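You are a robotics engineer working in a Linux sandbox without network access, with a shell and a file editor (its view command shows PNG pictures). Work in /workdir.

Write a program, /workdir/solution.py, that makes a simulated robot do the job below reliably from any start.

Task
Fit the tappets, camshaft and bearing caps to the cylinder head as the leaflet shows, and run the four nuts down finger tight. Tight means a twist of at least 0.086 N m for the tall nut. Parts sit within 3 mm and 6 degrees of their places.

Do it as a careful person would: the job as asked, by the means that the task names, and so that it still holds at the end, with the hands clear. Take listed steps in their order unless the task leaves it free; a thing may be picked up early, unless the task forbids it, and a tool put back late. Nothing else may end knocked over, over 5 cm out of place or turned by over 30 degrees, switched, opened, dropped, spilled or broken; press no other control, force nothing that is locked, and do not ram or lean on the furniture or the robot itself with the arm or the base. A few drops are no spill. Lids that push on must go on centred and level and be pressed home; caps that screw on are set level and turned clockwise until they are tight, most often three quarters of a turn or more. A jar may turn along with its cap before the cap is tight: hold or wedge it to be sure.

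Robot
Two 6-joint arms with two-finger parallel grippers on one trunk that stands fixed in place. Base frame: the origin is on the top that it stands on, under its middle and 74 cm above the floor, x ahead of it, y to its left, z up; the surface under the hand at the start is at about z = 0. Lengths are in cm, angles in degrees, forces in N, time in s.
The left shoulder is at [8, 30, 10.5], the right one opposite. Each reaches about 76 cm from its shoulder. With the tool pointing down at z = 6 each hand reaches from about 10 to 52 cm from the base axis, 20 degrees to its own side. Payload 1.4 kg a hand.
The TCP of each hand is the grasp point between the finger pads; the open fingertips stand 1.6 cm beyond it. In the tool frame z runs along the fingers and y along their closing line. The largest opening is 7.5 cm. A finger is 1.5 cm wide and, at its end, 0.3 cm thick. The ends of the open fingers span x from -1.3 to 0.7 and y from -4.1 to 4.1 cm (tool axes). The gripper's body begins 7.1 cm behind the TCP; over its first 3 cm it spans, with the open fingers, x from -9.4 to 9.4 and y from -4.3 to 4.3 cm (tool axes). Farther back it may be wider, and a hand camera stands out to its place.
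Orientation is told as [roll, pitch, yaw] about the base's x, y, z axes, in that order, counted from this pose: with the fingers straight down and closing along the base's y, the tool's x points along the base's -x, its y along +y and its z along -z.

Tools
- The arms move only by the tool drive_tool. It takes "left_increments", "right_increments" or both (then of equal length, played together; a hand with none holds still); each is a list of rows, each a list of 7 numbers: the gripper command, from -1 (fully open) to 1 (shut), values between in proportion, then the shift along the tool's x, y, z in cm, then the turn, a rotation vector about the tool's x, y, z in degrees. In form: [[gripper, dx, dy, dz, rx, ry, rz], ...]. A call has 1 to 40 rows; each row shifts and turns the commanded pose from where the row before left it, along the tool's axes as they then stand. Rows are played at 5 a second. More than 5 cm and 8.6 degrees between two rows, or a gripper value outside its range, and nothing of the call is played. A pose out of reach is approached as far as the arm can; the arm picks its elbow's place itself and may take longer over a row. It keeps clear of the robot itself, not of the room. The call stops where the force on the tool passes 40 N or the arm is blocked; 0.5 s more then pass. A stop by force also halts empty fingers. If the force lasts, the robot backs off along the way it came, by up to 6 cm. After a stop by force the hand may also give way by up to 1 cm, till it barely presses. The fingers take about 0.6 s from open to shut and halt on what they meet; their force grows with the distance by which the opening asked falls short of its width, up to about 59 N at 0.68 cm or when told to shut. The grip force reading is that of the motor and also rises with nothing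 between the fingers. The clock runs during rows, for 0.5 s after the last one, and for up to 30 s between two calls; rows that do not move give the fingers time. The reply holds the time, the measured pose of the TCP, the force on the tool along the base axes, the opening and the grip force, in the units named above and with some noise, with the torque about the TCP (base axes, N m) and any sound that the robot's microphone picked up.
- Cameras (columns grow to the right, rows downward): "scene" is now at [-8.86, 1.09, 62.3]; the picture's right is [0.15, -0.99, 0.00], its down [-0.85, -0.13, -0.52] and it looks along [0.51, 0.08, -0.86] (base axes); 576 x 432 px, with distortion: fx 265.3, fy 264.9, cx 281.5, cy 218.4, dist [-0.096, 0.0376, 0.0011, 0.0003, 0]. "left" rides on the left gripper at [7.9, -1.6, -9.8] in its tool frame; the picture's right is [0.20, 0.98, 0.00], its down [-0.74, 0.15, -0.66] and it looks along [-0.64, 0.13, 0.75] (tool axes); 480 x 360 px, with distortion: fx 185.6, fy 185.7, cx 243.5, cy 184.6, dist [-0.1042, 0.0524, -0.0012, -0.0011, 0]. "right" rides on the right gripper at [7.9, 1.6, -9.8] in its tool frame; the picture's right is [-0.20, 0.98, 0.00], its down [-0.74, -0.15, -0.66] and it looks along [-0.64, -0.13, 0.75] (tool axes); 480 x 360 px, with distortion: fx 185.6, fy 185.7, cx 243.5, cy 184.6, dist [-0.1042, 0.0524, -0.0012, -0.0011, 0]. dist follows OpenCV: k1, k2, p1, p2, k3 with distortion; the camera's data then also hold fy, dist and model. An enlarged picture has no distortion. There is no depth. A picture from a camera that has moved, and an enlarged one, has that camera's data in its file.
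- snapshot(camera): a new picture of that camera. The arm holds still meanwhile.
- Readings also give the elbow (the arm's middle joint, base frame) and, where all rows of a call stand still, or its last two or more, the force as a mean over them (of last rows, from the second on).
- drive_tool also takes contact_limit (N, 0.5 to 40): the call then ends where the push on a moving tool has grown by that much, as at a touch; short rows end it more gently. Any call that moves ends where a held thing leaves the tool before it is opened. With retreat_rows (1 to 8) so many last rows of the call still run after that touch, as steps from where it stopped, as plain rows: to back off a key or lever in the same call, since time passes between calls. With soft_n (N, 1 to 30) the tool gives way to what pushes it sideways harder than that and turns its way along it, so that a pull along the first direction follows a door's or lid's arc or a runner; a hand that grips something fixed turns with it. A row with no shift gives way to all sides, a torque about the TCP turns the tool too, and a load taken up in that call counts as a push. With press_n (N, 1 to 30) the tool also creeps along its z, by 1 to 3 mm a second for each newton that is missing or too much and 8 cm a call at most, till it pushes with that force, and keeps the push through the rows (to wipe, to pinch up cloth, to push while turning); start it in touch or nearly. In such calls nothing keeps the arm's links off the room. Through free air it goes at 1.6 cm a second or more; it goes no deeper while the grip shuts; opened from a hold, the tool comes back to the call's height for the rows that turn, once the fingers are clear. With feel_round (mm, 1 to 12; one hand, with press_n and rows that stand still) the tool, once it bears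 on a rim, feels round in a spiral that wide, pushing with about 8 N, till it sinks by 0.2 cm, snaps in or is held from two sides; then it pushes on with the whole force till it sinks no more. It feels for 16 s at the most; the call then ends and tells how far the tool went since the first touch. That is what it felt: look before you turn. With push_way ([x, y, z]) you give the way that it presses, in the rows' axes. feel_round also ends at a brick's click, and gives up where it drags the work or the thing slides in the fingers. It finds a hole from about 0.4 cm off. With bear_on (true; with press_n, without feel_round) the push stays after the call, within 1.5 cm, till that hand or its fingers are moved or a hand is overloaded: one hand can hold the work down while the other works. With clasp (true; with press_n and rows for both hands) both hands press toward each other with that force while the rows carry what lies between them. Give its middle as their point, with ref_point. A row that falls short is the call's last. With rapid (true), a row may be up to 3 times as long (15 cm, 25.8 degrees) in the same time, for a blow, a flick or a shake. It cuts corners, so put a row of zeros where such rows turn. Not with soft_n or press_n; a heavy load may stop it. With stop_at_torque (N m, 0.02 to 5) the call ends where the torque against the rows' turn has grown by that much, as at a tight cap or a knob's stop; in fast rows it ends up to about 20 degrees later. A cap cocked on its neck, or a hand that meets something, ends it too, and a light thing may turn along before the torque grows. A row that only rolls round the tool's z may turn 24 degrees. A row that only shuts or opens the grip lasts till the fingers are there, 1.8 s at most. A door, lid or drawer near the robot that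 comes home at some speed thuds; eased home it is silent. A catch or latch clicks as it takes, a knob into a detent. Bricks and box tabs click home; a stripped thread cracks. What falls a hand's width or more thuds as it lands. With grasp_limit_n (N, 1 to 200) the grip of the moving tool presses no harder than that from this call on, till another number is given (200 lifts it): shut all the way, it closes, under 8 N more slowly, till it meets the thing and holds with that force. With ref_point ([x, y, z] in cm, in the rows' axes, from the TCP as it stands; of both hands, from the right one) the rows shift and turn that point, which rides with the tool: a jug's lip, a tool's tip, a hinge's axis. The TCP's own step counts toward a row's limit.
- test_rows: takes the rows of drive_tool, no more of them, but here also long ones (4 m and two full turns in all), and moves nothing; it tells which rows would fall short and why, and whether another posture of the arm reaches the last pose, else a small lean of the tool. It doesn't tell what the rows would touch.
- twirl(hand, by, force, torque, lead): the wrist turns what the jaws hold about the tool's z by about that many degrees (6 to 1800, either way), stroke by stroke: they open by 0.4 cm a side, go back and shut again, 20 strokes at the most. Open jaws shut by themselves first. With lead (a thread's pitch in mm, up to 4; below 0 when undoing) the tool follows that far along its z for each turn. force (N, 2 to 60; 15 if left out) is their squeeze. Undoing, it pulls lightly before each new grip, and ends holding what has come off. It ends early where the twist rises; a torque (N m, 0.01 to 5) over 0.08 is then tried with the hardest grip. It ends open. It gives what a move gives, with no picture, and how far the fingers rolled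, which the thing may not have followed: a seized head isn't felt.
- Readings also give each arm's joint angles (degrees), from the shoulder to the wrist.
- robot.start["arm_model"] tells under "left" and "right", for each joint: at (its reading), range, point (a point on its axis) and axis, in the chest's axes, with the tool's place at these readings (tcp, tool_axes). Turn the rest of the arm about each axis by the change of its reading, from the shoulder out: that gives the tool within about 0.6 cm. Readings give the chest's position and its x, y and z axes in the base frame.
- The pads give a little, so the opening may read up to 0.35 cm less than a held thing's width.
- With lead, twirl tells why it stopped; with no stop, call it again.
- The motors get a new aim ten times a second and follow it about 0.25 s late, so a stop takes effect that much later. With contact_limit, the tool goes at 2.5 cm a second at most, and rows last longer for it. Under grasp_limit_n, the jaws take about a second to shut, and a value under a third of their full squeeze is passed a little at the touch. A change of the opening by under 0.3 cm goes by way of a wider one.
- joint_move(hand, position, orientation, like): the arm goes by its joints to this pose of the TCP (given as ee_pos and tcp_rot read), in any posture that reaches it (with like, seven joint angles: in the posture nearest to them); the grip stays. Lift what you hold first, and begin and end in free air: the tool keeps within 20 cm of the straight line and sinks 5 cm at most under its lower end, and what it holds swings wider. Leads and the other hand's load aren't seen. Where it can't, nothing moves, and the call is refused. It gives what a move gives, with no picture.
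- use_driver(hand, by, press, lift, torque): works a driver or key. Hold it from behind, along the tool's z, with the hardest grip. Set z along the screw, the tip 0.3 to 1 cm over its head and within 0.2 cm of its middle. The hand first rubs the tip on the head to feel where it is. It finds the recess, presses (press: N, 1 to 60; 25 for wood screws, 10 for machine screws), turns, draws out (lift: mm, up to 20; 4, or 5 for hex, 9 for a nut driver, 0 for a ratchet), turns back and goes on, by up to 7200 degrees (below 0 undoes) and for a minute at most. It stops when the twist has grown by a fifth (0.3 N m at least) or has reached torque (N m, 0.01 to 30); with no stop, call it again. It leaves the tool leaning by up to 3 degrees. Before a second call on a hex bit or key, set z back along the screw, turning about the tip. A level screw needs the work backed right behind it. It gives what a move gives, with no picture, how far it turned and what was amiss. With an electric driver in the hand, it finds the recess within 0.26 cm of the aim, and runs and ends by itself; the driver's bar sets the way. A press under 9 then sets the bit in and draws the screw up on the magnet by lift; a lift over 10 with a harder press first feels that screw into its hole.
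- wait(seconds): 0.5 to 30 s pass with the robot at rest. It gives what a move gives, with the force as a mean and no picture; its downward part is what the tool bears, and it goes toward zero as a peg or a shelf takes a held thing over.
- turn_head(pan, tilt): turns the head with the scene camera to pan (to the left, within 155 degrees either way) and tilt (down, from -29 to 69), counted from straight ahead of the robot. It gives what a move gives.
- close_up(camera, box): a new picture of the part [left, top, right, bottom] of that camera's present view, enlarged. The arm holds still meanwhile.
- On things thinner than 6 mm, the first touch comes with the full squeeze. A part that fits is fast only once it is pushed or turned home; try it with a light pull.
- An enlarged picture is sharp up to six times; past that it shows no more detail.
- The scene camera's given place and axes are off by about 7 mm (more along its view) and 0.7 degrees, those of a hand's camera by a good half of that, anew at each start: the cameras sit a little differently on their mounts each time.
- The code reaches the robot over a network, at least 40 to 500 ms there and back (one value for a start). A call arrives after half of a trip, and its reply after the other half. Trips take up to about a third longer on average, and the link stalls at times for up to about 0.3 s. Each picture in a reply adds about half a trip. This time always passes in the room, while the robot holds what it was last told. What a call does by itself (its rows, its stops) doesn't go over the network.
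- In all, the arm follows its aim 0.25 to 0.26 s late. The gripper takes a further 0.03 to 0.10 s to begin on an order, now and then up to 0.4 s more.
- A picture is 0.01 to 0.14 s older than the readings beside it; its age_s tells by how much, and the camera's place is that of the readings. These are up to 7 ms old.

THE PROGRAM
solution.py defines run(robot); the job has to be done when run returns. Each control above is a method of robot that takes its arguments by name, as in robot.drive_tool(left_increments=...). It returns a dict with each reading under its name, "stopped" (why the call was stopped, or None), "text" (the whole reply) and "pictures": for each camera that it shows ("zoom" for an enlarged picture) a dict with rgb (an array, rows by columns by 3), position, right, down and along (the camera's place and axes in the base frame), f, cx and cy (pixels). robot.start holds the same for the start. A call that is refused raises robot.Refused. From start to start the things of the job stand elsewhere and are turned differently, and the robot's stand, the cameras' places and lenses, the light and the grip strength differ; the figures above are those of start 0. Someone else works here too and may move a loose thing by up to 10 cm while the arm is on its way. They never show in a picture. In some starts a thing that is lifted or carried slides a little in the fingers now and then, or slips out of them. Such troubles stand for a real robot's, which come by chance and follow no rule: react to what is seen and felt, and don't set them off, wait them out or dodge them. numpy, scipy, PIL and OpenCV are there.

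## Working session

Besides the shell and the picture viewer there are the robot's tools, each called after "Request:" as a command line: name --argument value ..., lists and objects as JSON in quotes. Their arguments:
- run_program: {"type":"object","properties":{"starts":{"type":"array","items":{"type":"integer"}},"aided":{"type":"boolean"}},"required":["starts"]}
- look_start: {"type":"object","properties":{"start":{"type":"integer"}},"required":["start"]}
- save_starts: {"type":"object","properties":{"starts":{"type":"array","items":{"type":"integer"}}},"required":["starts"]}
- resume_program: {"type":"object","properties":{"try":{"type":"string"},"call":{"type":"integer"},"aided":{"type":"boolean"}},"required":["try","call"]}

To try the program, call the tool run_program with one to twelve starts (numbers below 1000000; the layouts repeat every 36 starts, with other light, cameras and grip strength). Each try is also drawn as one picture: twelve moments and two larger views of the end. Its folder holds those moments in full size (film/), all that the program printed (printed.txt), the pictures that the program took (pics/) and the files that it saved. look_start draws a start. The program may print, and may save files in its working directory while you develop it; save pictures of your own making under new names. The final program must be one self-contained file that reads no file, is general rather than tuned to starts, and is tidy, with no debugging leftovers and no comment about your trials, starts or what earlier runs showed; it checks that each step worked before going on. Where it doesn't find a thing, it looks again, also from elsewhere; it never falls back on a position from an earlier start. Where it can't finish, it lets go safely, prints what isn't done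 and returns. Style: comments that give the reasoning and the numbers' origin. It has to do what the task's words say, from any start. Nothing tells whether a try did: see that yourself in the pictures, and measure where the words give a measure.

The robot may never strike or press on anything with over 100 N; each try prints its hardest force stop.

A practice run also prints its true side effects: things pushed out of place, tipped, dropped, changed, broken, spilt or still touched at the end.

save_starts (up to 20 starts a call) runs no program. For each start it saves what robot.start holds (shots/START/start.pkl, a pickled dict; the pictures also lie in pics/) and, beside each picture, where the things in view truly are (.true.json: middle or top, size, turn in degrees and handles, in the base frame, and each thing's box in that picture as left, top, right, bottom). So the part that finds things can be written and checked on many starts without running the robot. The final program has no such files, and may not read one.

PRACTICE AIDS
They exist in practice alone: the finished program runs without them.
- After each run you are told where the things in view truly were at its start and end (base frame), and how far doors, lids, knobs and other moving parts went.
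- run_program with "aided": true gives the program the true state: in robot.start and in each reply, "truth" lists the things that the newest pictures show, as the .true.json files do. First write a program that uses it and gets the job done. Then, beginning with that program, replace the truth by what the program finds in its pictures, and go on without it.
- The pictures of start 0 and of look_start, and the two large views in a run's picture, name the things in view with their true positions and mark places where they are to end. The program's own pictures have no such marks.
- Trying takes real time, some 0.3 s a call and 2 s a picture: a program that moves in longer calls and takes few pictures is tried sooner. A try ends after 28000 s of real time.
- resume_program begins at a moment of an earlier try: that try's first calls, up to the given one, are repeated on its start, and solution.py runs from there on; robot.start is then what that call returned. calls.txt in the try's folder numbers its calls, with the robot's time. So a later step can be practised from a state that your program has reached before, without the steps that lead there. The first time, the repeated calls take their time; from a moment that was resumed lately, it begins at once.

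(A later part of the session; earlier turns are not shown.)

View /workdir/v/a.png

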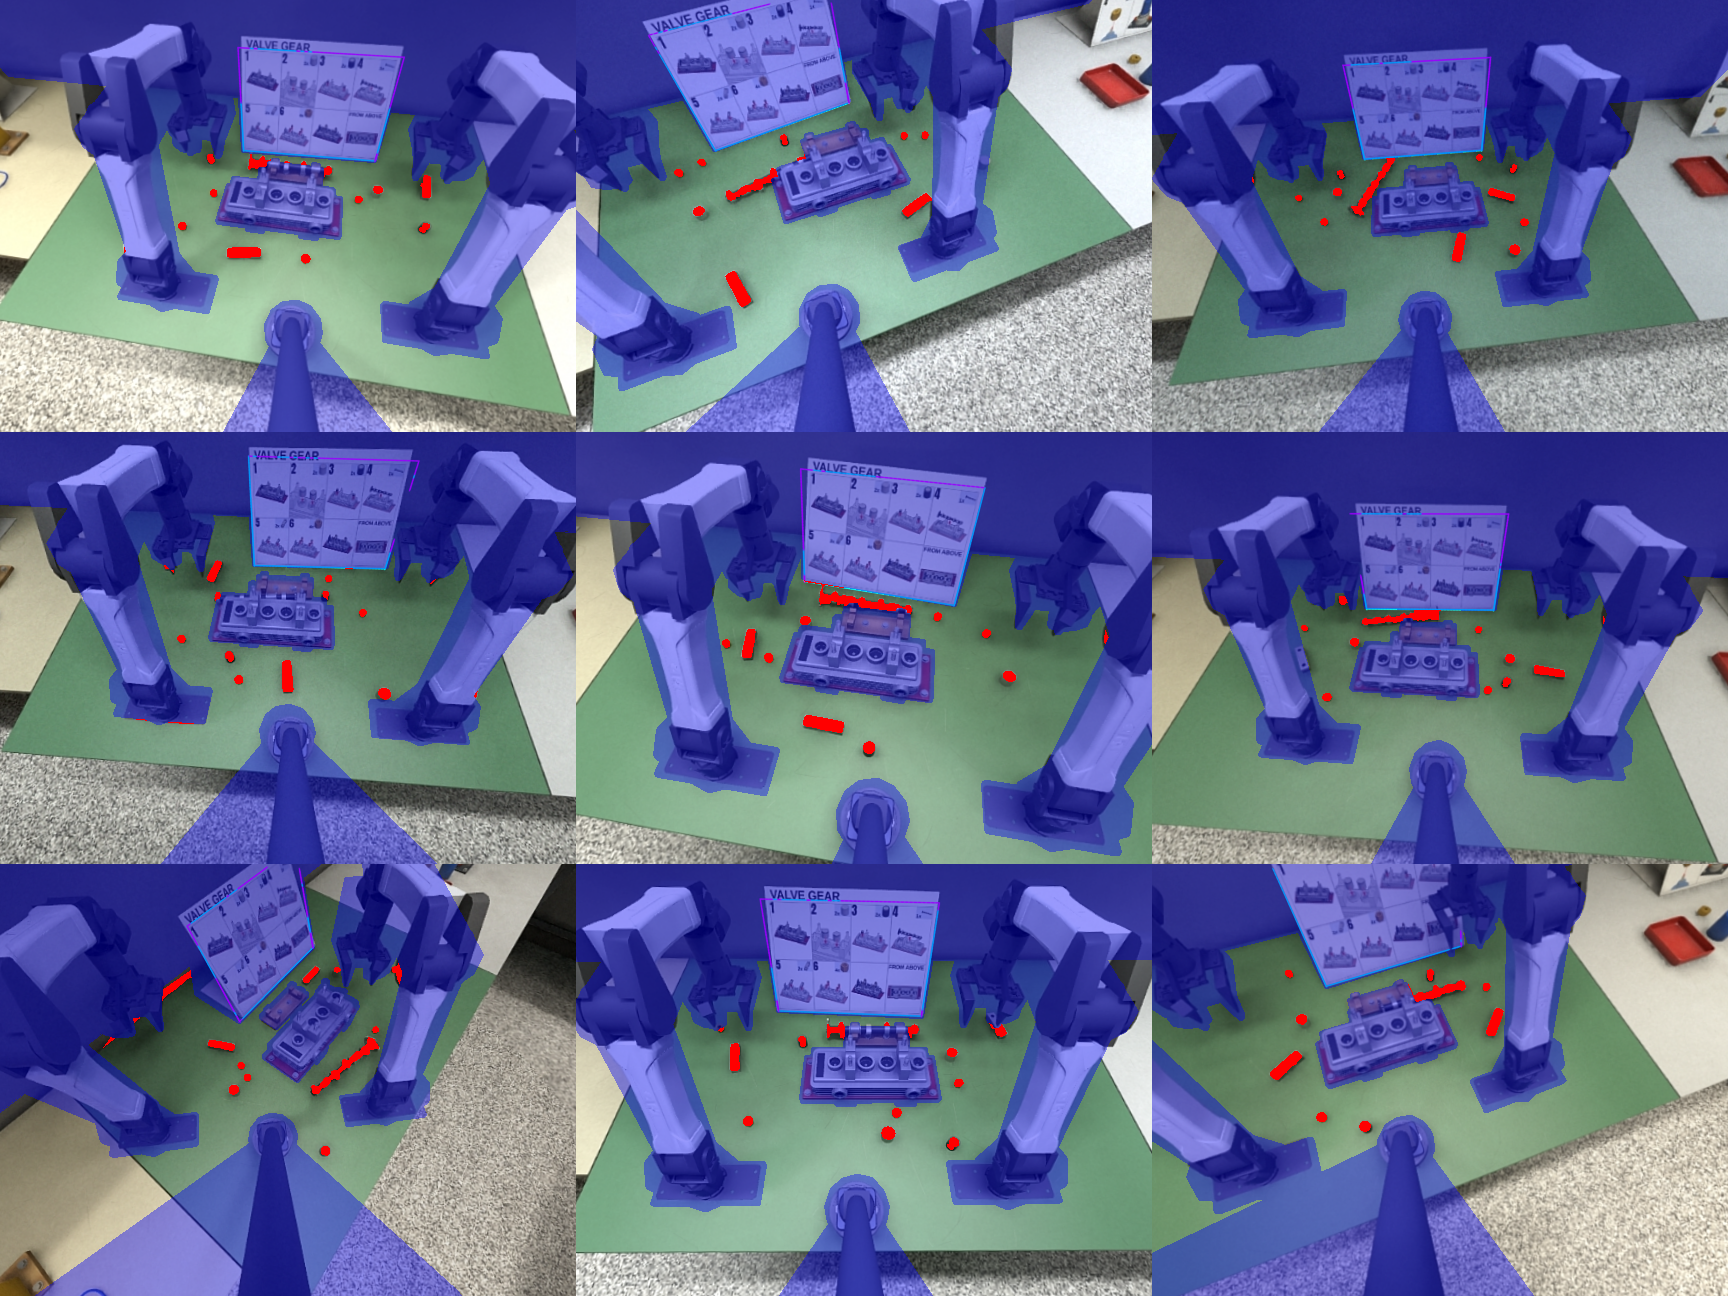

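```bash
cd /workdir; ls; wc -l src/*.py *.py; cat src/a_geom.py src/b_vision.py
```

```text
ba0.py
cal0.py
conv.py
cs0.py
dev.py
devrec.py
e1.py
e10.py
e2.py
e3.py
e4.py
e5.py
e6.py
e7.py
e8.py
e9.py
explib.py
fing0.py
fing1.py
fing2.py
fric0.py
headfit.py
hf2.py
kin0.py
mont.py
parfit.py
pics
refl.py
runs
shots
showfits.py
solution.py
src
start0
t0.py
t1.py
t10.py
t11.py
t12.py
t13.py
t14.py
t2.py
t3.py
t4.py
t5.py
t6.py
t7.py
t8.py
t9.py
v
   156 src/a_geom.py
   259 src/b_vision.py
   272 src/c_models.py
   103 src/d_chain.py
   283 src/e_arm.py
   121 src/f_eyes.py
   202 src/g_cell.py
   211 src/h_find.py
    31 ba0.py
    30 cal0.py
    20 conv.py
    17 cs0.py
    48 dev.py
    19 devrec.py
    18 e1.py
    43 e10.py
    16 e2.py
    25 e3.py
    28 e4.py
    39 e5.py
    12 e6.py
    79 e7.py
    18 e8.py
    92 e9.py
   104 explib.py
    26 fing0.py
    53 fing1.py
    64 fing2.py
    13 fric0.py
    59 headfit.py
    16 hf2.py
    53 kin0.py
    15 mont.py
    37 parfit.py
    10 refl.py
     8 showfits.py
  1514 solution.py
    17 t0.py
    13 t1.py
    63 t10.py
    40 t11.py
    18 t12.py
    13 t13.py
    18 t14.py
    10 t2.py
     7 t3.py
    26 t4.py
    41 t5.py
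     4 t6.py
    72 t7.py
     6 t8.py
    15 t9.py
  4477 total
import itertools

import cv2
import numpy as np
from scipy.spatial import ConvexHull
from scipy.spatial.transform import Rotation

X, Y, Z = np.eye(3)


# ---------------------------------------------------------------- poses (4 x 4, cm)

def unit(v):
    v = np.asarray(v, float)
    return v / np.maximum(np.linalg.norm(v, axis=-1, keepdims=True), 1e-12)


def turn(vector):
    """Rotation matrix of a rotation vector in radians."""
    return cv2.Rodrigues(np.asarray(vector, float))[0]


def turn_of(R):
    return Rotation.from_matrix(R).as_rotvec()


def about(axis, degrees):
    return turn(unit(axis) * np.radians(degrees))


def pose(p=(0, 0, 0), R=None):
    T = np.eye(4)
    T[:3, 3] = p
    if R is not None:
        T[:3, :3] = R
    return T


def flat_pose(x, y, z, yaw):
    return pose((x, y, z), about(Z, yaw))


def up(T, height):
    return pose(height * Z) @ T


def inv(T):
    return pose(-T[:3, :3].T @ T[:3, 3], T[:3, :3].T)


def apply(T, points):
    return np.asarray(points, float) @ T[:3, :3].T + T[:3, 3]


def nudge(T, d):
    """T shifted by d[:3] and turned by d[3:], both in its own axes."""
    return T @ pose(d[:3], turn(d[3:]))


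def gap(A, B):
    """The nudge that takes A to B."""
    D = inv(A) @ B
    return np.r_[D[:3, 3], turn_of(D[:3, :3])]


def angle_between(a, b):
    return float(np.degrees(np.arccos(np.clip(unit(a) @ unit(b), -1, 1))))


def yaw_of(v):
    return float(np.degrees(np.arctan2(v[1], v[0])))


def wrap(angle, period=360.0):
    return (angle + period / 2) % period - period / 2


def prior_of(shift, degrees):
    """Information matrix of a pose known to so many cm and degrees (each one number or three)."""
    sd = np.r_[np.ones(3) * shift, np.ones(3) * np.radians(degrees)]
    return np.diag(1 / sd ** 2)


def adjoint(T):
    """Takes a nudge in the axes of T to the same nudge in the axes that T is given in."""
    A = np.zeros((6, 6))
    A[:3, :3] = A[3:, 3:] = T[:3, :3]
    A[:3, 3:] = np.cross(T[:3, 3], T[:3, :3].T).T
    return A


def prior_at(T, shift, degrees, point=(0, 0, 0)):
    """A prior for nudges of T, told for one of the model's points and in the axes that T is given in."""
    A = adjoint(pose(-T[:3, :3] @ point, T[:3, :3]))
    return A.T @ prior_of(shift, degrees) @ A


# ---------------------------------------------------------------- convex solids

class Solid:
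    """A convex body as the planes that bound it; it hides edges and stands in the hand's way."""

    def __init__(self, corners, planes=None):
        self.corners = np.asarray(corners, float)
        if planes is None:
            planes = np.unique(np.round(ConvexHull(self.corners).equations, 4), axis=0)
        self.planes = planes
        self.middle = self.corners.mean(0)
        self.radius = np.linalg.norm(self.corners - self.middle, axis=1).max()

    def moved(self, T):
        normals = self.planes[:, :3] @ T[:3, :3].T
        return Solid(apply(T, self.corners), np.c_[normals, self.planes[:, 3] - normals @ T[:3, 3]])

    def distance(self, points):
        """Lower bound of the distance of points, below 0 inside."""
        return (points @ self.planes[:, :3].T + self.planes[:, 3]).max(-1)

    def hides(self, eye, points, grow=0.0):
        """Which of the points lie behind the solid, seen from the eye."""
        rate = (points - eye) @ self.planes[:, :3].T
        room = grow - (self.planes[:, :3] @ eye + self.planes[:, 3])
        t = room / np.where(np.abs(rate) < 1e-9, 1e-9, rate)
        enter = np.where(rate < -1e-9, t, -np.inf).max(1)
        leave = np.where(rate >= -1e-9, t, np.inf).min(1)
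        return (enter < leave) & (enter < 1) & (leave > 0)


def box(xs, ys, zs):
    return Solid(list(itertools.product(xs, ys, zs)))


def ring_points(centre, radius, n, axis=Z, phase=0.0):
    u = X if abs(axis[0]) < 0.5 else Y
    a = phase + np.arange(n) * 2 * np.pi / n
    return np.asarray(centre, float) + radius * (np.outer(np.cos(a), u) + np.outer(np.sin(a), np.cross(axis, u)))


def drum(a, b, radius, n=16):
    axis = unit(np.subtract(b, a))
    return Solid(np.r_[ring_points(a, radius, n, axis), ring_points(b, radius, n, axis)])


def moved(solids, T):
    return [s.moved(T) for s in solids]


def corners_of(solids):
    return np.concatenate([s.corners for s in solids])


def in_sight(eye, points, solids, grow=0.0):
    seen = np.ones(len(points), bool)
    for solid in solids:
        seen[seen] = ~solid.hides(eye, points[seen], grow)
    return seen


# ---------------------------------------------------------------- pictures and edge fitting

class View:
    """An undistorted picture. `read` is the camera's pose as the robot tells it."""

    def __init__(self, picture):
        self.rgb = np.asarray(picture["rgb"], np.float32)
        self.f, self.c = float(picture["f"]), np.array([picture["cx"], picture["cy"]], float)
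        self.c -= 0.5  # cx and cy count from the corner of the first pixel
        if "dist" in picture:
            lens = np.array([[self.f, 0, self.c[0]], [0, picture["fy"], self.c[1]], [0, 0, 1]])
            ideal = np.array([[self.f, 0, self.c[0]], [0, self.f, self.c[1]], [0, 0, 1]])
            self.rgb = cv2.undistort(self.rgb, lens, np.asarray(picture["dist"], float), None, ideal)
        axes = np.array([picture["right"], picture["down"], picture["along"]], float).T
        self.read = pose(picture["position"], Rotation.from_matrix(axes).as_matrix())
        self.size = np.array(self.rgb.shape[1::-1])
        self._soft = {}

    def soft(self, sigma):
        if sigma not in self._soft:
            self._soft[sigma] = cv2.GaussianBlur(self.rgb, (0, 0), sigma)
        return self._soft[sigma]

    def pixel(self, points):
        """Pixels of points in the camera's axes."""
        return self.c + self.f * points[..., :2] / np.maximum(points[..., 2:], 1e-3)

    def ray(self, pixels):
        pixels = np.asarray(pixels, float)
        return np.concatenate([(pixels - self.c) / self.f, np.ones(pixels.shape[:-1] + (1,))], -1)

    def inside(self, pixels, border=0):
        return ((pixels >= border) & (pixels <= self.size - 1 - border)).all(-1)

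    def colours(self, pixels, sigma=0.7):
        flat = pixels.reshape(-1, pixels.shape[-2], 2).astype(np.float32)
        got = cv2.remap(self.soft(sigma), flat, None, cv2.INTER_LINEAR, borderMode=cv2.BORDER_REPLICATE)
        return got.reshape(pixels.shape[:-1] + (3,))


# What is expected across an edge, as weights on the relative change of red, green and blue toward
# its inner side. Relative changes are the same under any brightness and colour cast.
ANY = np.zeros(3)
BRIGHT = np.ones(3) / 3
DARK = -BRIGHT
RED = np.array([0.6, -0.6, 0.0])
BRASS = np.array([0.7, 0.0, -0.7])
NOT_GREEN = np.array([1.0, -1.6, 0.6])


class Edges:
    """Sample points on the edges of a model: place, direction, inner side, expected change, label."""

    def __init__(self):
        self.parts = []

    def add(self, points, tangents, inner, kind, label):
        n = len(points)
        if n:
            full = [np.broadcast_to(np.asarray(v, float), (n, 3)) for v in (points, tangents, inner, kind)]
            self.parts.append((np.concatenate(full, 1), [label] * n))

    def line(self, a, b, inner, kind, label, step):
        a, b = np.asarray(a, float), np.asarray(b, float)
        n = max(1, int(np.linalg.norm(b - a) / step))
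        self.add(a + np.outer((np.arange(n) + 0.5) / n, b - a), unit(b - a), inner, kind, label)

    def circle(self, centre, radius, kind, label, n, axis=Z, keep=None):
        """`keep` picks samples by their outward direction."""
        out = ring_points((0, 0, 0), 1.0, n, axis, 0.1)
        if keep is not None:
            out = out[keep(out)]
        self.add(np.asarray(centre) + radius * out, np.cross(axis, out), -out, kind, label)

    def flanks(self, a, b, radius, eye, kind, label, step):
        """The two outlines of a cylinder from a to b."""
        a, b = np.asarray(a, float), np.asarray(b, float)
        axis = unit(b - a)
        toward = (eye - a) - axis * ((eye - a) @ axis)
        cos = min(radius / max(np.linalg.norm(toward), 1e-6), 1.0)
        for side in (-1, 1):
            out = cos * unit(toward) + side * np.sqrt(1 - cos ** 2) * np.cross(axis, unit(toward))
            self.line(a + radius * out, b + radius * out, -out, kind, label, step)

    def prism(self, outline, z0, z1, eye, outer, crease, label, step, trim=0.08):
        """An upright prism over a counter-clockwise outline: `outer` on its contour, `crease` inside it."""
        corners = np.c_[np.asarray(outline, float), np.zeros(len(outline))]
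        along = unit(np.roll(corners, -1, 0) - corners)
        out = np.cross(along, Z)
        seen = ((eye - corners) * out).sum(1) > 0
        for i, a in enumerate(corners):
            a0, b0 = a + trim * along[i], corners[(i + 1) % len(corners)] - trim * along[i]
            for z, face_seen, inward in ((z1, eye[2] > z1, -Z), (z0, eye[2] < z0, Z)):
                if face_seen != seen[i]:
                    self.line(a0 + z * Z, b0 + z * Z, -out[i] if face_seen else inward, outer, label, step)
                elif face_seen and crease is not None:
                    self.line(a0 + z * Z, b0 + z * Z, -out[i], crease, label + " crease", step)
            if seen[i] != seen[i - 1] and z1 - z0 > 4 * trim:
                self.line(a + (z0 + trim) * Z, a + (z1 - trim) * Z, along[i] if seen[i] else -along[i - 1],
                          outer, label, step)

    def drop(self, unwanted):
        for i, (data, labels) in enumerate(self.parts):
            keep = ~unwanted(data[:, :3])
            self.parts[i] = (data[keep], labels[:keep.sum()])

    def include(self, other, T):
        for data, labels in other.parts:
            p, t, s = apply(T, data[:, :3]), data[:, 3:6] @ T[:3, :3].T, data[:, 6:9] @ T[:3, :3].T
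            self.parts.append((np.c_[p, t, s, data[:, 9:]], labels))

    def arrays(self):
        data = np.concatenate([p[0] for p in self.parts])
        return data[:, :3], data[:, 3:6], data[:, 6:9], data[:, 9:], np.concatenate([p[1] for p in self.parts])


class Sampled:
    """The edge samples of a model that a view shows, for the model at T in the camera's axes."""

    def __init__(self, view, model, T, screens):
        eye = inv(T)[:3, 3]
        points, tangents, inner, kinds, labels = model.edges(eye).arrays()
        q = apply(T, points)
        keep = (q[:, 2] > 2) & view.inside(view.pixel(q), 3)
        # A sample lies on its own body, so that body is shrunk a little; other things are grown.
        for solid in model.solids:
            keep[keep] = ~solid.hides(eye, points[keep], -0.06)
        for solid in screens:
            keep[keep] = ~solid.hides(np.zeros(3), q[keep], 0.1)
        self.points, self.kinds, self.labels, q = points[keep], kinds[keep], labels[keep], q[keep]
        self.pixels = view.pixel(q)
        self.along = unit(view.pixel(q + 0.01 * tangents[keep] @ T[:3, :3].T) - self.pixels)
        across = self.along[:, ::-1] * [1, -1]
        inward = view.pixel(q + 0.01 * inner[keep] @ T[:3, :3].T) - self.pixels
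        self.normals = across * np.where((across * inward).sum(1) < 0, -1, 1)[:, None]
        # How far each sample moves across its edge, in pixels, for a nudge of the model.
        g = view.f / q[:, 2:] * np.c_[self.normals, -(self.normals * q[:, :2]).sum(1) / q[:, 2]] @ T[:3, :3]
        self.jacobian = np.c_[g, np.cross(self.points, g)]


def strength(change, kinds):
    """0 to 1: how well relative colour changes match what is expected; 4 % a pixel counts half."""
    signed = np.maximum((change * kinds).sum(-1), 0)
    s = np.where(np.abs(kinds).sum(-1) > 0, signed, np.sqrt((change ** 2).mean(-1)))
    return s / (s + 0.04)


def find_edges(view, s, reach):
    """For each sample the offset across its edge (px) of the likeliest edge within reach, and its strength."""
    step = max(0.5, reach / 10)
    sigma = 0.7 if step < 0.8 else 1.2 if step < 1.6 else 2.0
    offsets = np.arange(-np.ceil(reach / step) - 4, np.ceil(reach / step) + 5) * step
    grid = s.pixels[:, None] + offsets[None, :, None] * s.normals[:, None]
    colour = sum(view.colours(grid + k * s.along[:, None], sigma) for k in (-1.2, 0, 1.2)) / 3
    # Dividing by a wide mean, not by the pixel itself, keeps the edge from creeping to its dark side.
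    level = cv2.blur(colour, (9, 1), borderType=cv2.BORDER_REPLICATE) + 20
    slope = np.gradient(colour, step, axis=1)
    match = strength(slope / level * (sigma / 0.7) ** 0.5, s.kinds[:, None])
    peak = np.zeros_like(match, bool)
    peak[:, 3:-3] = (match[:, 3:-3] >= match[:, 2:-4]) & (match[:, 3:-3] > match[:, 4:-2])
    merit = np.where(peak, match ** 2 * np.exp(-2 * (offsets / reach) ** 2), 0)
    rows, best = np.arange(len(merit)), merit.argmax(1).clip(3, len(offsets) - 4)
    found = np.where(merit[rows, best] > 0, match[rows, best], 0)
    # The place itself is the peak of the plain slope, taken along the colour change that was found.
    plain = (slope * unit(slope[rows, best])[:, None]).sum(-1)
    for _ in range(2):
        best += np.stack([plain[rows, best + k] for k in (-1, 0, 1)]).argmax(0) - 1
    a, b, c = (plain[rows, best + k] for k in (-1, 0, 1))
    return offsets[best] + step * np.clip(0.5 * (a - c) / np.minimum(a - 2 * b + c, -1e-6), -0.5, 0.5), found


class Fit:
    """A model's pose T in the camera's axes, with what the picture alone tells of it (info)."""

    def __init__(self, T, info=None, labels=(), hits=()):
        self.T, self.info = T, np.zeros((6, 6)) if info is None else info
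        self.labels, self.hits = np.asarray(labels, str), np.asarray(hits, float)
        self.count = len(self.hits)
        self.score = float(self.hits.mean()) if self.count else 0.0

    def share(self, word):
        """Mean match and number of the samples whose label holds the word."""
        mine = np.char.find(self.labels, word) >= 0
        return (float(self.hits[mine].mean()) if mine.any() else 0.0), int(mine.sum())


def fit_edges(view, model, T, prior, reach=6.0, screens=(), expected=None):
    """Pull the model onto the picture's edges, searching ever less widely.

    The prior holds it to `expected` (T if None); screens are solids in the camera's axes that hide it.
    """
    expected = T if expected is None else expected
    reaches = [2.5, 2.5]
    while reaches[0] < reach:
        reaches.insert(0, reaches[0] * 1.5)
    for width in reaches:
        s = Sampled(view, model, T, screens)
        if len(s.points) < 8:
            return Fit(T)
        offset, found = find_edges(view, s, width)
        scale, d, pull = 0.3 * width, np.zeros(6), gap(T, expected)
        for _ in range(5):
            near = 1 / (1 + ((offset - s.jacobian @ d) / scale) ** 2)
            # Neighbouring samples share their errors, so each counts as if it were 1 px off.
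            w = found ** 2 * near ** 2 / max(1.0, scale) ** 2
            info = s.jacobian.T @ (w[:, None] * s.jacobian)
            d = np.linalg.solve(info + prior, s.jacobian.T @ (w * offset) + prior @ pull)
        T = nudge(T, d)
    hits = np.clip(found / 0.5, 0, 1) * np.exp(-0.5 * ((offset - s.jacobian @ d) / 1.0) ** 2)
    return Fit(T, info, s.labels, hits)


def best_shifts(view, model, T, reach, screens=(), count=1):
    """The shifts in the picture (px), within reach, that lay the model's edges best on the picture's."""
    s = Sampled(view, model, T, screens)
    if len(s.points) < 8:
        return [(0.0, np.zeros(2))]
    pick = slice(None, None, 1 + len(s.points) // 300)
    step = 2 if reach < 30 else 3 if reach < 70 else int(reach / 20)
    image = view.soft(0.6 * step)
    level = view.soft(4.0) + 20
    gx, gy = np.gradient(image, axis=1) / level, np.gradient(image, axis=0) / level
    axis = np.arange(-int(reach // step), int(reach // step) + 1) * step
    shifts = np.stack(np.meshgrid(axis, axis), -1).reshape(-1, 2)
    at = np.rint(s.pixels[pick][:, None] + shifts).astype(int)
    ok = view.inside(at)
    u, v = np.clip(at, 0, view.size - 1).transpose(2, 0, 1)
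    n = s.normals[pick][:, None, None]
    across = gx[v, u] * n[..., 0] + gy[v, u] * n[..., 1]
    lengthwise = gy[v, u] * n[..., 0] - gx[v, u] * n[..., 1]
    aligned = (across ** 2).sum(-1) / ((across ** 2 + lengthwise ** 2).sum(-1) + 1e-9)
    score = (strength(1.5 * across, s.kinds[pick][:, None]) * aligned ** 2 * ok).mean(0)
    best = []
    for _ in range(count):
        i = score.argmax()
        best.append((float(score[i]), shifts[i].astype(float)))
        score[np.linalg.norm(shifts - shifts[i], axis=1) < 3 * step] = 0
    return best


def swung(view, T, shift, point=(0, 0, 0)):
    """T as it would be if the camera were turned so that the model's point moves by shift pixels."""
    q = apply(T, point)
    a, b = unit(q), unit(view.ray(view.pixel(q) + shift))
    return pose(R=turn(np.cross(a, b))) @ T


def search(view, model, guesses, prior, reach, screens=(), tries=4, point=(0, 0, 0)):
    """The best fit from any of the guessed poses (camera's axes), each moved by up to `reach` cm."""
    starts = []
    for T in guesses:
        pixels = reach * view.f / np.linalg.norm(apply(T, point))
        for score, shift in best_shifts(view, model, T, pixels, screens, 2):
            starts.append((score, swung(view, T, shift, point), T))
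    starts.sort(key=lambda start: -start[0])
    fits = [fit_edges(view, model, T, prior, 8.0, screens, guess) for _, T, guess in starts[:tries]]
    return max(fits, key=lambda fit: fit.score * fit.count / (fit.count + 10))
```

```bash
cd /workdir; cat src/c_models.py src/d_chain.py
```

```text
# ---------------------------------------------------------------- the things, as measured in close-ups (cm)

DECK, RIM, TOWER_TOP, STUD_TOP = 6.0, 7.3, 9.92, 12.98  # heights on the head above the mat
TOWER_Y, STUD_X, STUD_RADIUS = 6.0, 2.8, 0.49
BORES = {-9.6: 1.228, -2.4: 1.477, 2.4: 1.477, 9.6: 1.228}  # place along the head: radius
REST = pose((13.0, -1.0, 3.7))  # where the wooden rest holds the camshaft, in the head's axes


class Head:
    """Origin on the mat between the middle bores, y toward the black slot, the ports toward -x."""

    def __init__(self):
        self.solids = [box((-5.5, 5.5), (-11.2, 14.0), (0, 5.0)), box((-4.4, 4.4), (-12.3, 15.1), (0, 5.0))]
        for y in (-TOWER_Y, TOWER_Y):
            self.solids.append(box((-4.08, 4.08), (y - 1.07, y + 1.07), (5, TOWER_TOP - 1.16)))
            for s in (-1, 1):
                self.solids.append(box((s * 1.16, s * 4.08), (y - 1.07, y + 1.07), (5, TOWER_TOP)))
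                self.solids.append(drum((s * STUD_X, y, TOWER_TOP), (s * STUD_X, y, STUD_TOP), STUD_RADIUS))
        # What also stands in a hand's way: deck, plate with its bolts, ports and the rings round the bores.
        self.bulk = self.solids[2:] + [box((-5.6, 5.6), (-12.4, 15.2), (0, 5.1)),
                                       box((-4.9, 4.9), (-11.8, 14.6), (0, DECK)),
                                       box((-6, 6), (-15, 17.5), (0, 1.3))]
        self.bulk += [box((-7.0, 0), (y - 2, y + 2), (0, 5.1)) for y in (-7.2, 7.2)]
        self.bulk += [drum((0, y, DECK), (0, y, RIM), r + 0.55) for y, r in BORES.items()]

    def edges(self, eye):
        e = Edges()
        e.prism([(-6.03, -15), (5.9, -15), (5.9, 17.47), (-6.03, 17.47)], 0.11, 0.7, eye, RED, None, "plate", 0.63, 0.3)
        for x in (-5.595, 5.54):
            e.line((x, -10.4, 5.04), (x, 13.2, 5.04), -x * X, ANY, "body", 0.63)
        for y in (-12.39, 15.19):
            e.line((-3.6, y, 5.04), (3.6, y, 5.04), -y * Y, ANY, "body", 0.63)
        e.prism([(-3.49, 12.11), (3.45, 12.11), (3.45, 13.89), (-3.49, 13.89)], DECK, DECK + 0.01, eye,
                DARK, DARK, "slot", 0.37, 0.15)
        for y, r in BORES.items():
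            e.circle((0, y, RIM), r, DARK, f"bore {y}", 32)
            e.circle((0, y, RIM), r + 0.545, ANY, "boss", 24)
        for y, s in itertools.product((-TOWER_Y, TOWER_Y), (-1, 1)):
            top = [(s * x, y + w, TOWER_TOP) for x, w in ((1.14, -1.085), (4.075, -1.085), (4.075, 1.085), (1.14, 1.085))]
            for i, corner in enumerate(top):
                e.line(corner, top[i - 1], X, ANY, "tower", 0.37)
            for corner in top[1:3]:
                e.line((*corner[:2], DECK + 0.3), corner, X, ANY, "tower", 0.47)
            foot = np.array([s * STUD_X, y, 0])
            e.flanks(foot + (TOWER_TOP + 0.2) * Z, foot + (STUD_TOP - 0.2) * Z, STUD_RADIUS, eye, ANY, "stud", 0.31)
            e.circle(foot + STUD_TOP * Z, 0.393, ANY, "stud top", 12)
        return e


TOOL_DOWN = np.diag([-1.0, 1.0, -1.0])
FINGER_TIP, FINGER_FRONT = 1.525, 0.624


def pinch(lean, at):
    """A tool pose that closes along y, its hand leaning toward its camera, the fingertips reaching down to `at`."""
    R = about(Y, -lean) @ TOOL_DOWN
    return pose(np.add(at, 0.6 * abs(np.sin(np.radians(lean))) * Z) - R @ [0.04, 0, FINGER_TIP], R)


def yaws(step, span=360):
    return np.array([flat_pose(0, 0, 0, yaw) for yaw in range(0, span, step)])


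LEANS = (0, 8, 15, 22, 30, 38, -8, -15, -22, -30)


class Tappet:
    """Origin in the middle of its foot, z up. Both rims are chamfered, and the top carries a disc."""

    height, foot_chamfer, top_chamfer = 2.6, 0.175, 0.05

    def __init__(self, name, radius):
        self.name, self.radius, self.width = name, radius, 2 * radius
        self.solids = [drum((0, 0, 0), (0, 0, self.height), radius)]
        self.outline = NOT_GREEN
        self.turns = yaws(15)
        self.holds = np.array([pinch(lean, (0, 0, 1.1)) for lean in LEANS])
        self.efforts = np.abs(LEANS) / 30
        self.middle, self.length = self.height / 2 * Z, 4.0
        self.lies = [(np.eye(4), 0), (pose(radius * Z, about(Y, 90)), 360), (pose(self.height * Z, about(Y, 180)), 0)]

    def edges(self, eye):
        e, r = Edges(), self.radius
        e.flanks(0.3 * Z, (self.height - 0.2) * Z, r, eye, self.outline, "flank", 0.15)

        def facing(out):
            return out @ eye > r

        for z, inward, chamfer in ((0.0, 1, self.foot_chamfer), (self.height, -1, self.top_chamfer)):
            seen = (z - eye[2]) * inward > 0
            e.circle((z + inward * chamfer) * Z, r, ANY if seen else self.outline, "shoulder", 40, keep=facing)
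            if seen:
                e.circle(z * Z, r - chamfer - 0.005, self.outline, "end", 40, keep=lambda out: out @ eye < -r)
        if eye[2] > self.height:
            e.circle((self.height + 0.03) * Z, r - 0.295, ANY, "disc", 36, keep=facing if r > 1.3 else None)
        return e


class Nut:
    """Origin in the middle of its foot, z up, two flats facing y."""

    name, height, across, hole = "nut", 1.4, 1.7, 0.528

    def __init__(self):
        self.corners = ring_points((0, 0, 0), self.across / np.sqrt(3), 6)
        self.solids = [Solid(np.r_[self.corners, self.corners + self.height * Z])]
        self.outline, self.width = BRASS, self.across
        self.turns = yaws(60)
        self.holds = np.array([pinch(lean, (0, 0, 0.35)) for lean in LEANS])
        self.efforts = np.abs(LEANS) / 30
        self.middle, self.length = self.height / 2 * Z, 2.5
        self.lies = [(np.eye(4), 60), (pose(self.across / 2 * Z, about(X, 90)), 180)]

    def edges(self, eye):
        e = Edges()
        e.prism(self.corners[:, :2], 0, self.height, eye, self.outline, ANY, "hex", 0.12)
        if not 0 <= eye[2] <= self.height:
            e.circle(self.height * (eye[2] > 0) * Z, self.hole, ANY, "hole", 20)
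        return e


class Cap:
    """Origin in the middle of its foot, z up, x through both holes."""

    name, height, length, width, hole, arch = "cap", 1.8, 8.15, 2.19, 0.55, 1.13

    def __init__(self):
        self.solids = [box((-self.length / 2, self.length / 2), (-self.width / 2, self.width / 2), (0, self.height))]
        self.outline = NOT_GREEN
        self.turns = yaws(180)
        # Beside the arch, for the camshaft's collars leave the fingers no room in the middle.
        self.holds = np.array([pinch(lean, (x, 0, 0.45)) for x in (-2.5, 2.3) for lean in LEANS])
        self.efforts = np.tile(np.abs(LEANS) / 30, 2)
        self.middle = self.height / 2 * Z
        self.lies = [(np.eye(4), 180), (pose(self.width / 2 * Z, about(X, 90)), 360), (pose(self.height * Z, about(X, 180)), 180)]

    def edges(self, eye):
        a, b = self.length / 2, self.width / 2
        e = Edges()
        e.prism([(-a, -b), (a, -b), (a, b), (-a, b)], 0, self.height, eye, self.outline, ANY, "block", 0.23)
        e.drop(lambda p: (np.abs(p[:, 0]) < self.arch + 0.1) & (p[:, 2] < 0.1))
        if abs(eye[1]) > b:
            e.circle((0, np.sign(eye[1]) * b, 0), self.arch, ANY, "arch", 36, Y, keep=lambda out: out[:, 2] > 0.1)
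        if not 0 <= eye[2] <= self.height:
            for x in (-STUD_X, STUD_X):
                e.circle((x, 0, self.height * (eye[2] > 0)), self.hole, ANY, "hole", 20)
        return e


class Camshaft:
    """Origin on its axis midway between the journals, y toward the sprocket, the noses up to either side."""

    name = "camshaft"
    shaft, journal, collar, heel, sprocket = 0.89, 1.1, 1.465, 1.345, 2.75  # radii
    tail, wheel, half_journal, half_lobe, collar_out = -10.85, (12.75, 13.25), 1.2, 0.6, 1.41
    nose, nose_out = 0.55, 1.39  # the radius of a lobe's nose, and its middle's distance from the axis
    lobes = {-9.6: -70, -2.4: 70, 2.4: -70, 9.6: 70}  # place: the nose's angle from upright

    def __init__(self):
        self.solids = [drum(self.tail * Y, 13.4 * Y, self.shaft), drum(*np.outer(self.wheel, Y), self.sprocket)]
        self.solids += [drum((y - self.half_journal) * Y, (y + self.half_journal) * Y, self.journal) for y in (-TOWER_Y, TOWER_Y)]
        self.collars = [TOWER_Y - self.collar_out, TOWER_Y + self.collar_out]
        self.solids += [drum((y - 0.12) * Y, (y + 0.12) * Y, self.collar - 0.03) for y in self.collars]
        self.profiles = [self.profile(y, angle) for y, angle in self.lobes.items()]
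        self.solids += [Solid(np.r_[p[::2] - self.half_lobe * Y, p[::2] + self.half_lobe * Y]) for p, _ in self.profiles]
        self.outline, self.width = NOT_GREEN, 2 * self.shaft
        self.turns = np.eye(4)[None]
        # On the bare shaft between the middle lobes, from any side and either way round.
        # The more the hand leans, the farther on its tips go, to keep the fingers' edges off both lobes.
        ways = list(itertools.product(range(-180, 180, 10), (-90, 90), (10, 17, 25, 35)))
        self.holds = np.array([pose(R=about(Y, roll) @ about(Z, yaw)) @ pinch(lean, (lean / 20 - 1, 0, -0.8))
                               for roll, yaw, lean in ways])
        self.efforts = np.array([abs(lean - 17) / 30 for _, _, lean in ways])
        self.middle, self.length = Y, 24.3
        self.lies = [(self.on_mat(0), 360)]

    def on_mat(self, roll):
        """On the mat it rests on its sprocket and its last lobe."""
        low = -(self.profiles[0][0] @ about(Y, roll)[2]).min()
        slope = (self.sprocket - low) / (self.wheel[0] + 9.6)
        return pose((low + 9.6 * slope) * Z, turn(slope * X) @ about(Y, roll))

    def profile(self, y, angle):
        """Points round a lobe and their outward directions: heel, flank, nose, flank."""
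        flank = np.arccos((self.heel - self.nose) / self.nose_out)
        angles = np.r_[np.linspace(flank, 2 * np.pi - flank, 22), [-flank] * 3, np.linspace(-flank, flank, 8), [flank] * 3]
        out = np.c_[np.sin(angles), 0 * angles, np.cos(angles)]
        share = np.r_[[0] * 22, 0.25, 0.5, 0.75, [1] * 8, 0.75, 0.5, 0.25][:, None]
        points = (1 - share) * self.heel * out + share * (self.nose_out * Z + self.nose * out)
        return y * Y + points @ about(Y, angle).T, out @ about(Y, angle).T

    def edges(self, eye):
        e = Edges()

        def facing(out):
            return out @ eye > self.collar

        e.flanks((self.tail + 0.2) * Y, self.wheel[0] * Y, self.shaft, eye, self.outline, "shaft", 0.3)
        for y in (-TOWER_Y, TOWER_Y):
            e.flanks((y - 1) * Y, (y + 1) * Y, self.journal, eye, self.outline, "journal", 0.2)
        for side in (-1, 1):
            e.circle((side * self.half_journal - TOWER_Y) * Y, self.journal, ANY, "journal end", 24, Y, facing)
        for y in self.collars:
            e.circle((y + 0.045 * np.sign(y - eye[1])) * Y, self.collar, ANY, "collar", 30, Y, facing)
        for points, out in self.profiles:
            lit = ((eye - points) * out).sum(1)
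            for end in (-self.half_lobe, self.half_lobe):
                seen = (lit > 0) | ((eye[1] - points[0, 1] - end) * end > 0)
                e.add(points[seen] + end * Y, np.cross(Y, out[seen]), -out[seen], ANY, "lobe end")
            for i in np.flatnonzero(lit * np.roll(lit, 1) < 0):
                p = (points[i] * lit[i - 1] - points[i - 1] * lit[i]) / (lit[i - 1] - lit[i])
                e.line(p - 0.45 * Y, p + 0.45 * Y, -out[i], self.outline, "lobe side", 0.149)
        return e


def rest_solids():
    """The wooden rest in the head's axes: a bolted board and two blocks with cheeks."""
    solids = [box((-3.2, 3.2), (-8, 8), (-3.7, -2.5))]
    for y in (-TOWER_Y, TOWER_Y):
        solids.append(box((-2.3, 2.3), (y - 0.7, y + 0.7), (-3.7, -1.15)))
        solids += [box((s * 1.2, s * 2.3), (y - 0.7, y + 0.7), (-3.7, 0.0)) for s in (-1, 1)]
    return moved(solids, REST)


class Leaflet:
    """An A-frame card. Origin under its middle, the printed side toward -x."""

    width, depth, height = 42.0, 19.3, 26.5

    def __init__(self):
        w, d = self.width / 2, self.depth / 2
        self.solids = [Solid([(x, y, z) for y in (-w, w) for x, z in ((-d, 0), (d, 0), (0, self.height))])]

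    def edges(self, eye):
        w, d = self.width / 2, self.depth / 2
        e = Edges()
        e.line((-d, -w, 0), (-d, w, 0), Z, BRIGHT, "foot", 1.0)
        e.line((0, -w, self.height), (0, w, self.height), -Z, BRIGHT, "ridge", 1.0)
        for s in (-1, 1):
            e.line((-d, s * w, 0), (0, s * w, self.height), -s * Y, BRIGHT, "side", 0.7)
        return e


# Cross-sections of a finger in the tool's axes: z, x of its slanting back edge, thickness.
FINGER = np.array([(FINGER_TIP, -0.55, 0.29), (-1.0, -2.7, 0.75), (-3.0, -4.6, 1.55), (-5.0, -7.5, 2.6), (-6.7, -9.4, 2.7)])


class Fingers:
    """Both fingers at an opening, in the tool's axes."""

    def __init__(self, opening):
        self.half = opening / 2
        self.solids = []
        self.screens = [Solid([(x, s * (self.half + y), z) for z, back, thick in FINGER[i:i + 2]
                               for x in (back, FINGER_FRONT) for y in (0, thick)])
                        for s in (-1, 1) for i in range(len(FINGER) - 1)]

    def edges(self, eye):
        e = Edges()
        for s in (-1, 1):
            def stretch(a, b, inner, start, end, n):
                a, b = (np.array([x, s * (self.half + y), z]) for x, y, z in (a, b))
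                e.add(a + np.linspace(start, end, n)[:, None] * (b - a), unit(b - a), inner, DARK, "finger")
            stretch((FINGER_FRONT, 0.29, 1.5), (FINGER_FRONT, 0.618, -0.3), -s * Y, 0.2, 0.9, 10)
            stretch((FINGER_FRONT, 0.407, -0.3), (FINGER_FRONT, 2.175, -4.5), -s * Y, 0.25, 0.8, 16)
            stretch((FINGER_FRONT, 0.1, FINGER_TIP), (FINGER_FRONT, 0.25, FINGER_TIP), -Z, 0.2, 0.8, 3)
            if s * eye[1] < self.half - 0.3:
                stretch((-0.5, 0.006, 1.6), (-2.7, 0.046, -1.0), X, 0.15, 0.9, 12)
                stretch((0.7, 0.006, FINGER_TIP), (-0.5, 0.006, FINGER_TIP), -Z, 0.2, 0.7, 5)
        return e


# ---------------------------------------------------------------- kinematics

REAL_JOINTS = [0, 1, 3, 4, 5, 6]  # the third of the seven readings has no axis


def spin(axis, degrees):
    """Rotation matrices about axis 0, 1 or 2 for an array of angles."""
    a = np.radians(degrees)
    R = np.zeros(np.shape(a) + (3, 3))
    i, j = (axis + 1) % 3, (axis + 2) % 3
    R[..., axis, axis] = 1
    R[..., i, i] = R[..., j, j] = np.cos(a)
    R[..., j, i] = np.sin(a)
    R[..., i, j] = -np.sin(a)
    return R


def poses(p, R):
    T = np.zeros(np.broadcast_shapes(p.shape[:-1], R.shape[:-2]) + (4, 4))
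    T[..., :3, :3], T[..., :3, 3], T[..., 3, 3] = R, p, 1
    return T


class Chain:
    """One arm: a turntable, three hinges in one upright plane, a sideways hinge and a roll.

    The lengths come from the robot's own arm model. All methods take arrays of postures or poses.
    One arm's readings count some joints the other way round; here both count alike.
    """

    def __init__(self, start, side):
        model = start["arm_model"][side]
        at, points, axes, limits = (np.array(model[key], float)[REAL_JOINTS]
                                    for key in ("at", "point", "axis", "range"))
        points += start["chest position"]
        tool_axes = np.array(model["tool_axes"], float)
        sense = np.sign([axes[0, 2], 1, 1, 1, axes[4] @ tool_axes[0], axes[5] @ tool_axes[2]])
        middle = np.array([0, 0, 0, 0, 90, 0])
        at = middle + sense * (at - middle)
        self.limits = np.sort(middle + sense * (limits.T - middle), axis=0).T
        self.base = np.r_[points[0, :2], 0]
        shoulder, elbow, wrist, side_hinge = (points[1:5] - self.base) @ spin(2, at[0])
        self.shoulder = shoulder * [1, 0, 1]
        self.upper, self.fore = np.linalg.norm(elbow - shoulder), np.linalg.norm(wrist - elbow)
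        self.bend = at[1] + at[2] - yaw_of((wrist - elbow)[[2, 0]])
        self.neck = (side_hinge - wrist) @ spin(1, at[1:4].sum())[:, 2]
        self.reach = np.zeros(3)
        bare = self.tool(at)
        self.reach = (np.add(model["tcp"], start["chest position"]) - bare[:3, 3]) @ bare[:3, :3]

    def frame(self, q):
        """Shoulder, elbow, wrist hinge and wrist centre, and the tool's axes."""
        q = np.asarray(q, float)
        table = spin(2, q[..., 0])
        upper = q[..., 1]
        neck = upper + q[..., 2] + q[..., 3]
        joints = [self.base + table @ self.shoulder]
        for length, tilt in ((self.upper, upper), (self.fore, upper + q[..., 2] - self.bend), (self.neck, neck)):
            joints.append(joints[-1] + length * (table @ spin(1, tilt))[..., 2])
        R = table @ spin(1, neck - 180) @ TOOL_DOWN @ spin(0, q[..., 4] - 90) @ spin(2, q[..., 5])
        return np.stack(joints, -2), R

    def tool(self, q):
        joints, R = self.frame(q)
        return poses(joints[..., 3, :] + R @ self.reach, R)

    def solve(self, T):
        """The elbow-up posture for tool poses; not a number where the arm is too short."""
        R = T[..., :3, :3]
        centre = T[..., :3, 3] - R @ self.reach - self.base
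        table = np.degrees(np.arctan2(centre[..., 1], centre[..., 0]))
        R = spin(2, -table) @ R
        neck = np.degrees(np.arctan2(R[..., 0, 2], R[..., 2, 2])) % 360
        R = TOOL_DOWN @ spin(1, 180 - neck) @ R
        sideways = 90 + np.degrees(np.arctan2(-R[..., 1, 2], R[..., 2, 2]))
        roll = np.degrees(np.arctan2(-R[..., 0, 1], R[..., 0, 0]))
        out = np.hypot(centre[..., 0], centre[..., 1]) - self.shoulder[0] - self.neck * np.sin(np.radians(neck))
        up = centre[..., 2] - self.shoulder[2] - self.neck * np.cos(np.radians(neck))
        with np.errstate(invalid="ignore"):
            knee = np.arccos((out ** 2 + up ** 2 - self.upper ** 2 - self.fore ** 2) / (2 * self.upper * self.fore))
        upper = np.degrees(np.arctan2(out, up)
                           - np.arctan2(self.fore * np.sin(knee), self.upper + self.fore * np.cos(knee)))
        elbow = np.degrees(knee) + self.bend
        return np.stack([table, upper, elbow, neck - upper - elbow, sideways, roll], -1)

    def room(self, q):
        """Degrees left to the nearest joint limit."""
        return np.nan_to_num(np.minimum(q - self.limits[:, 0], self.limits[:, 1] - q).min(-1), nan=-99)

    def jacobian(self, q):
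        """Shift (cm) and turn (rad) of the tool in base axes for a radian of each joint, 6 x 6."""
        joints, R = self.frame(q)
        hinge = spin(2, q[0])[:, 1]
        axes = np.array([Z, hinge, hinge, hinge, (R @ spin(2, -q[5]))[:, 0], R[:, 2]])
        points = np.array([self.base, *joints, joints[3]])
        return np.r_[np.cross(axes, joints[3] + R @ self.reach - points).T, axes.T]


def read_pose(reply, side):
    R = Rotation.from_euler("xyz", reply[side + "_tcp_rot"], degrees=True).as_matrix() @ TOOL_DOWN
    return pose(reply[side + "_ee_pos"], R)
```

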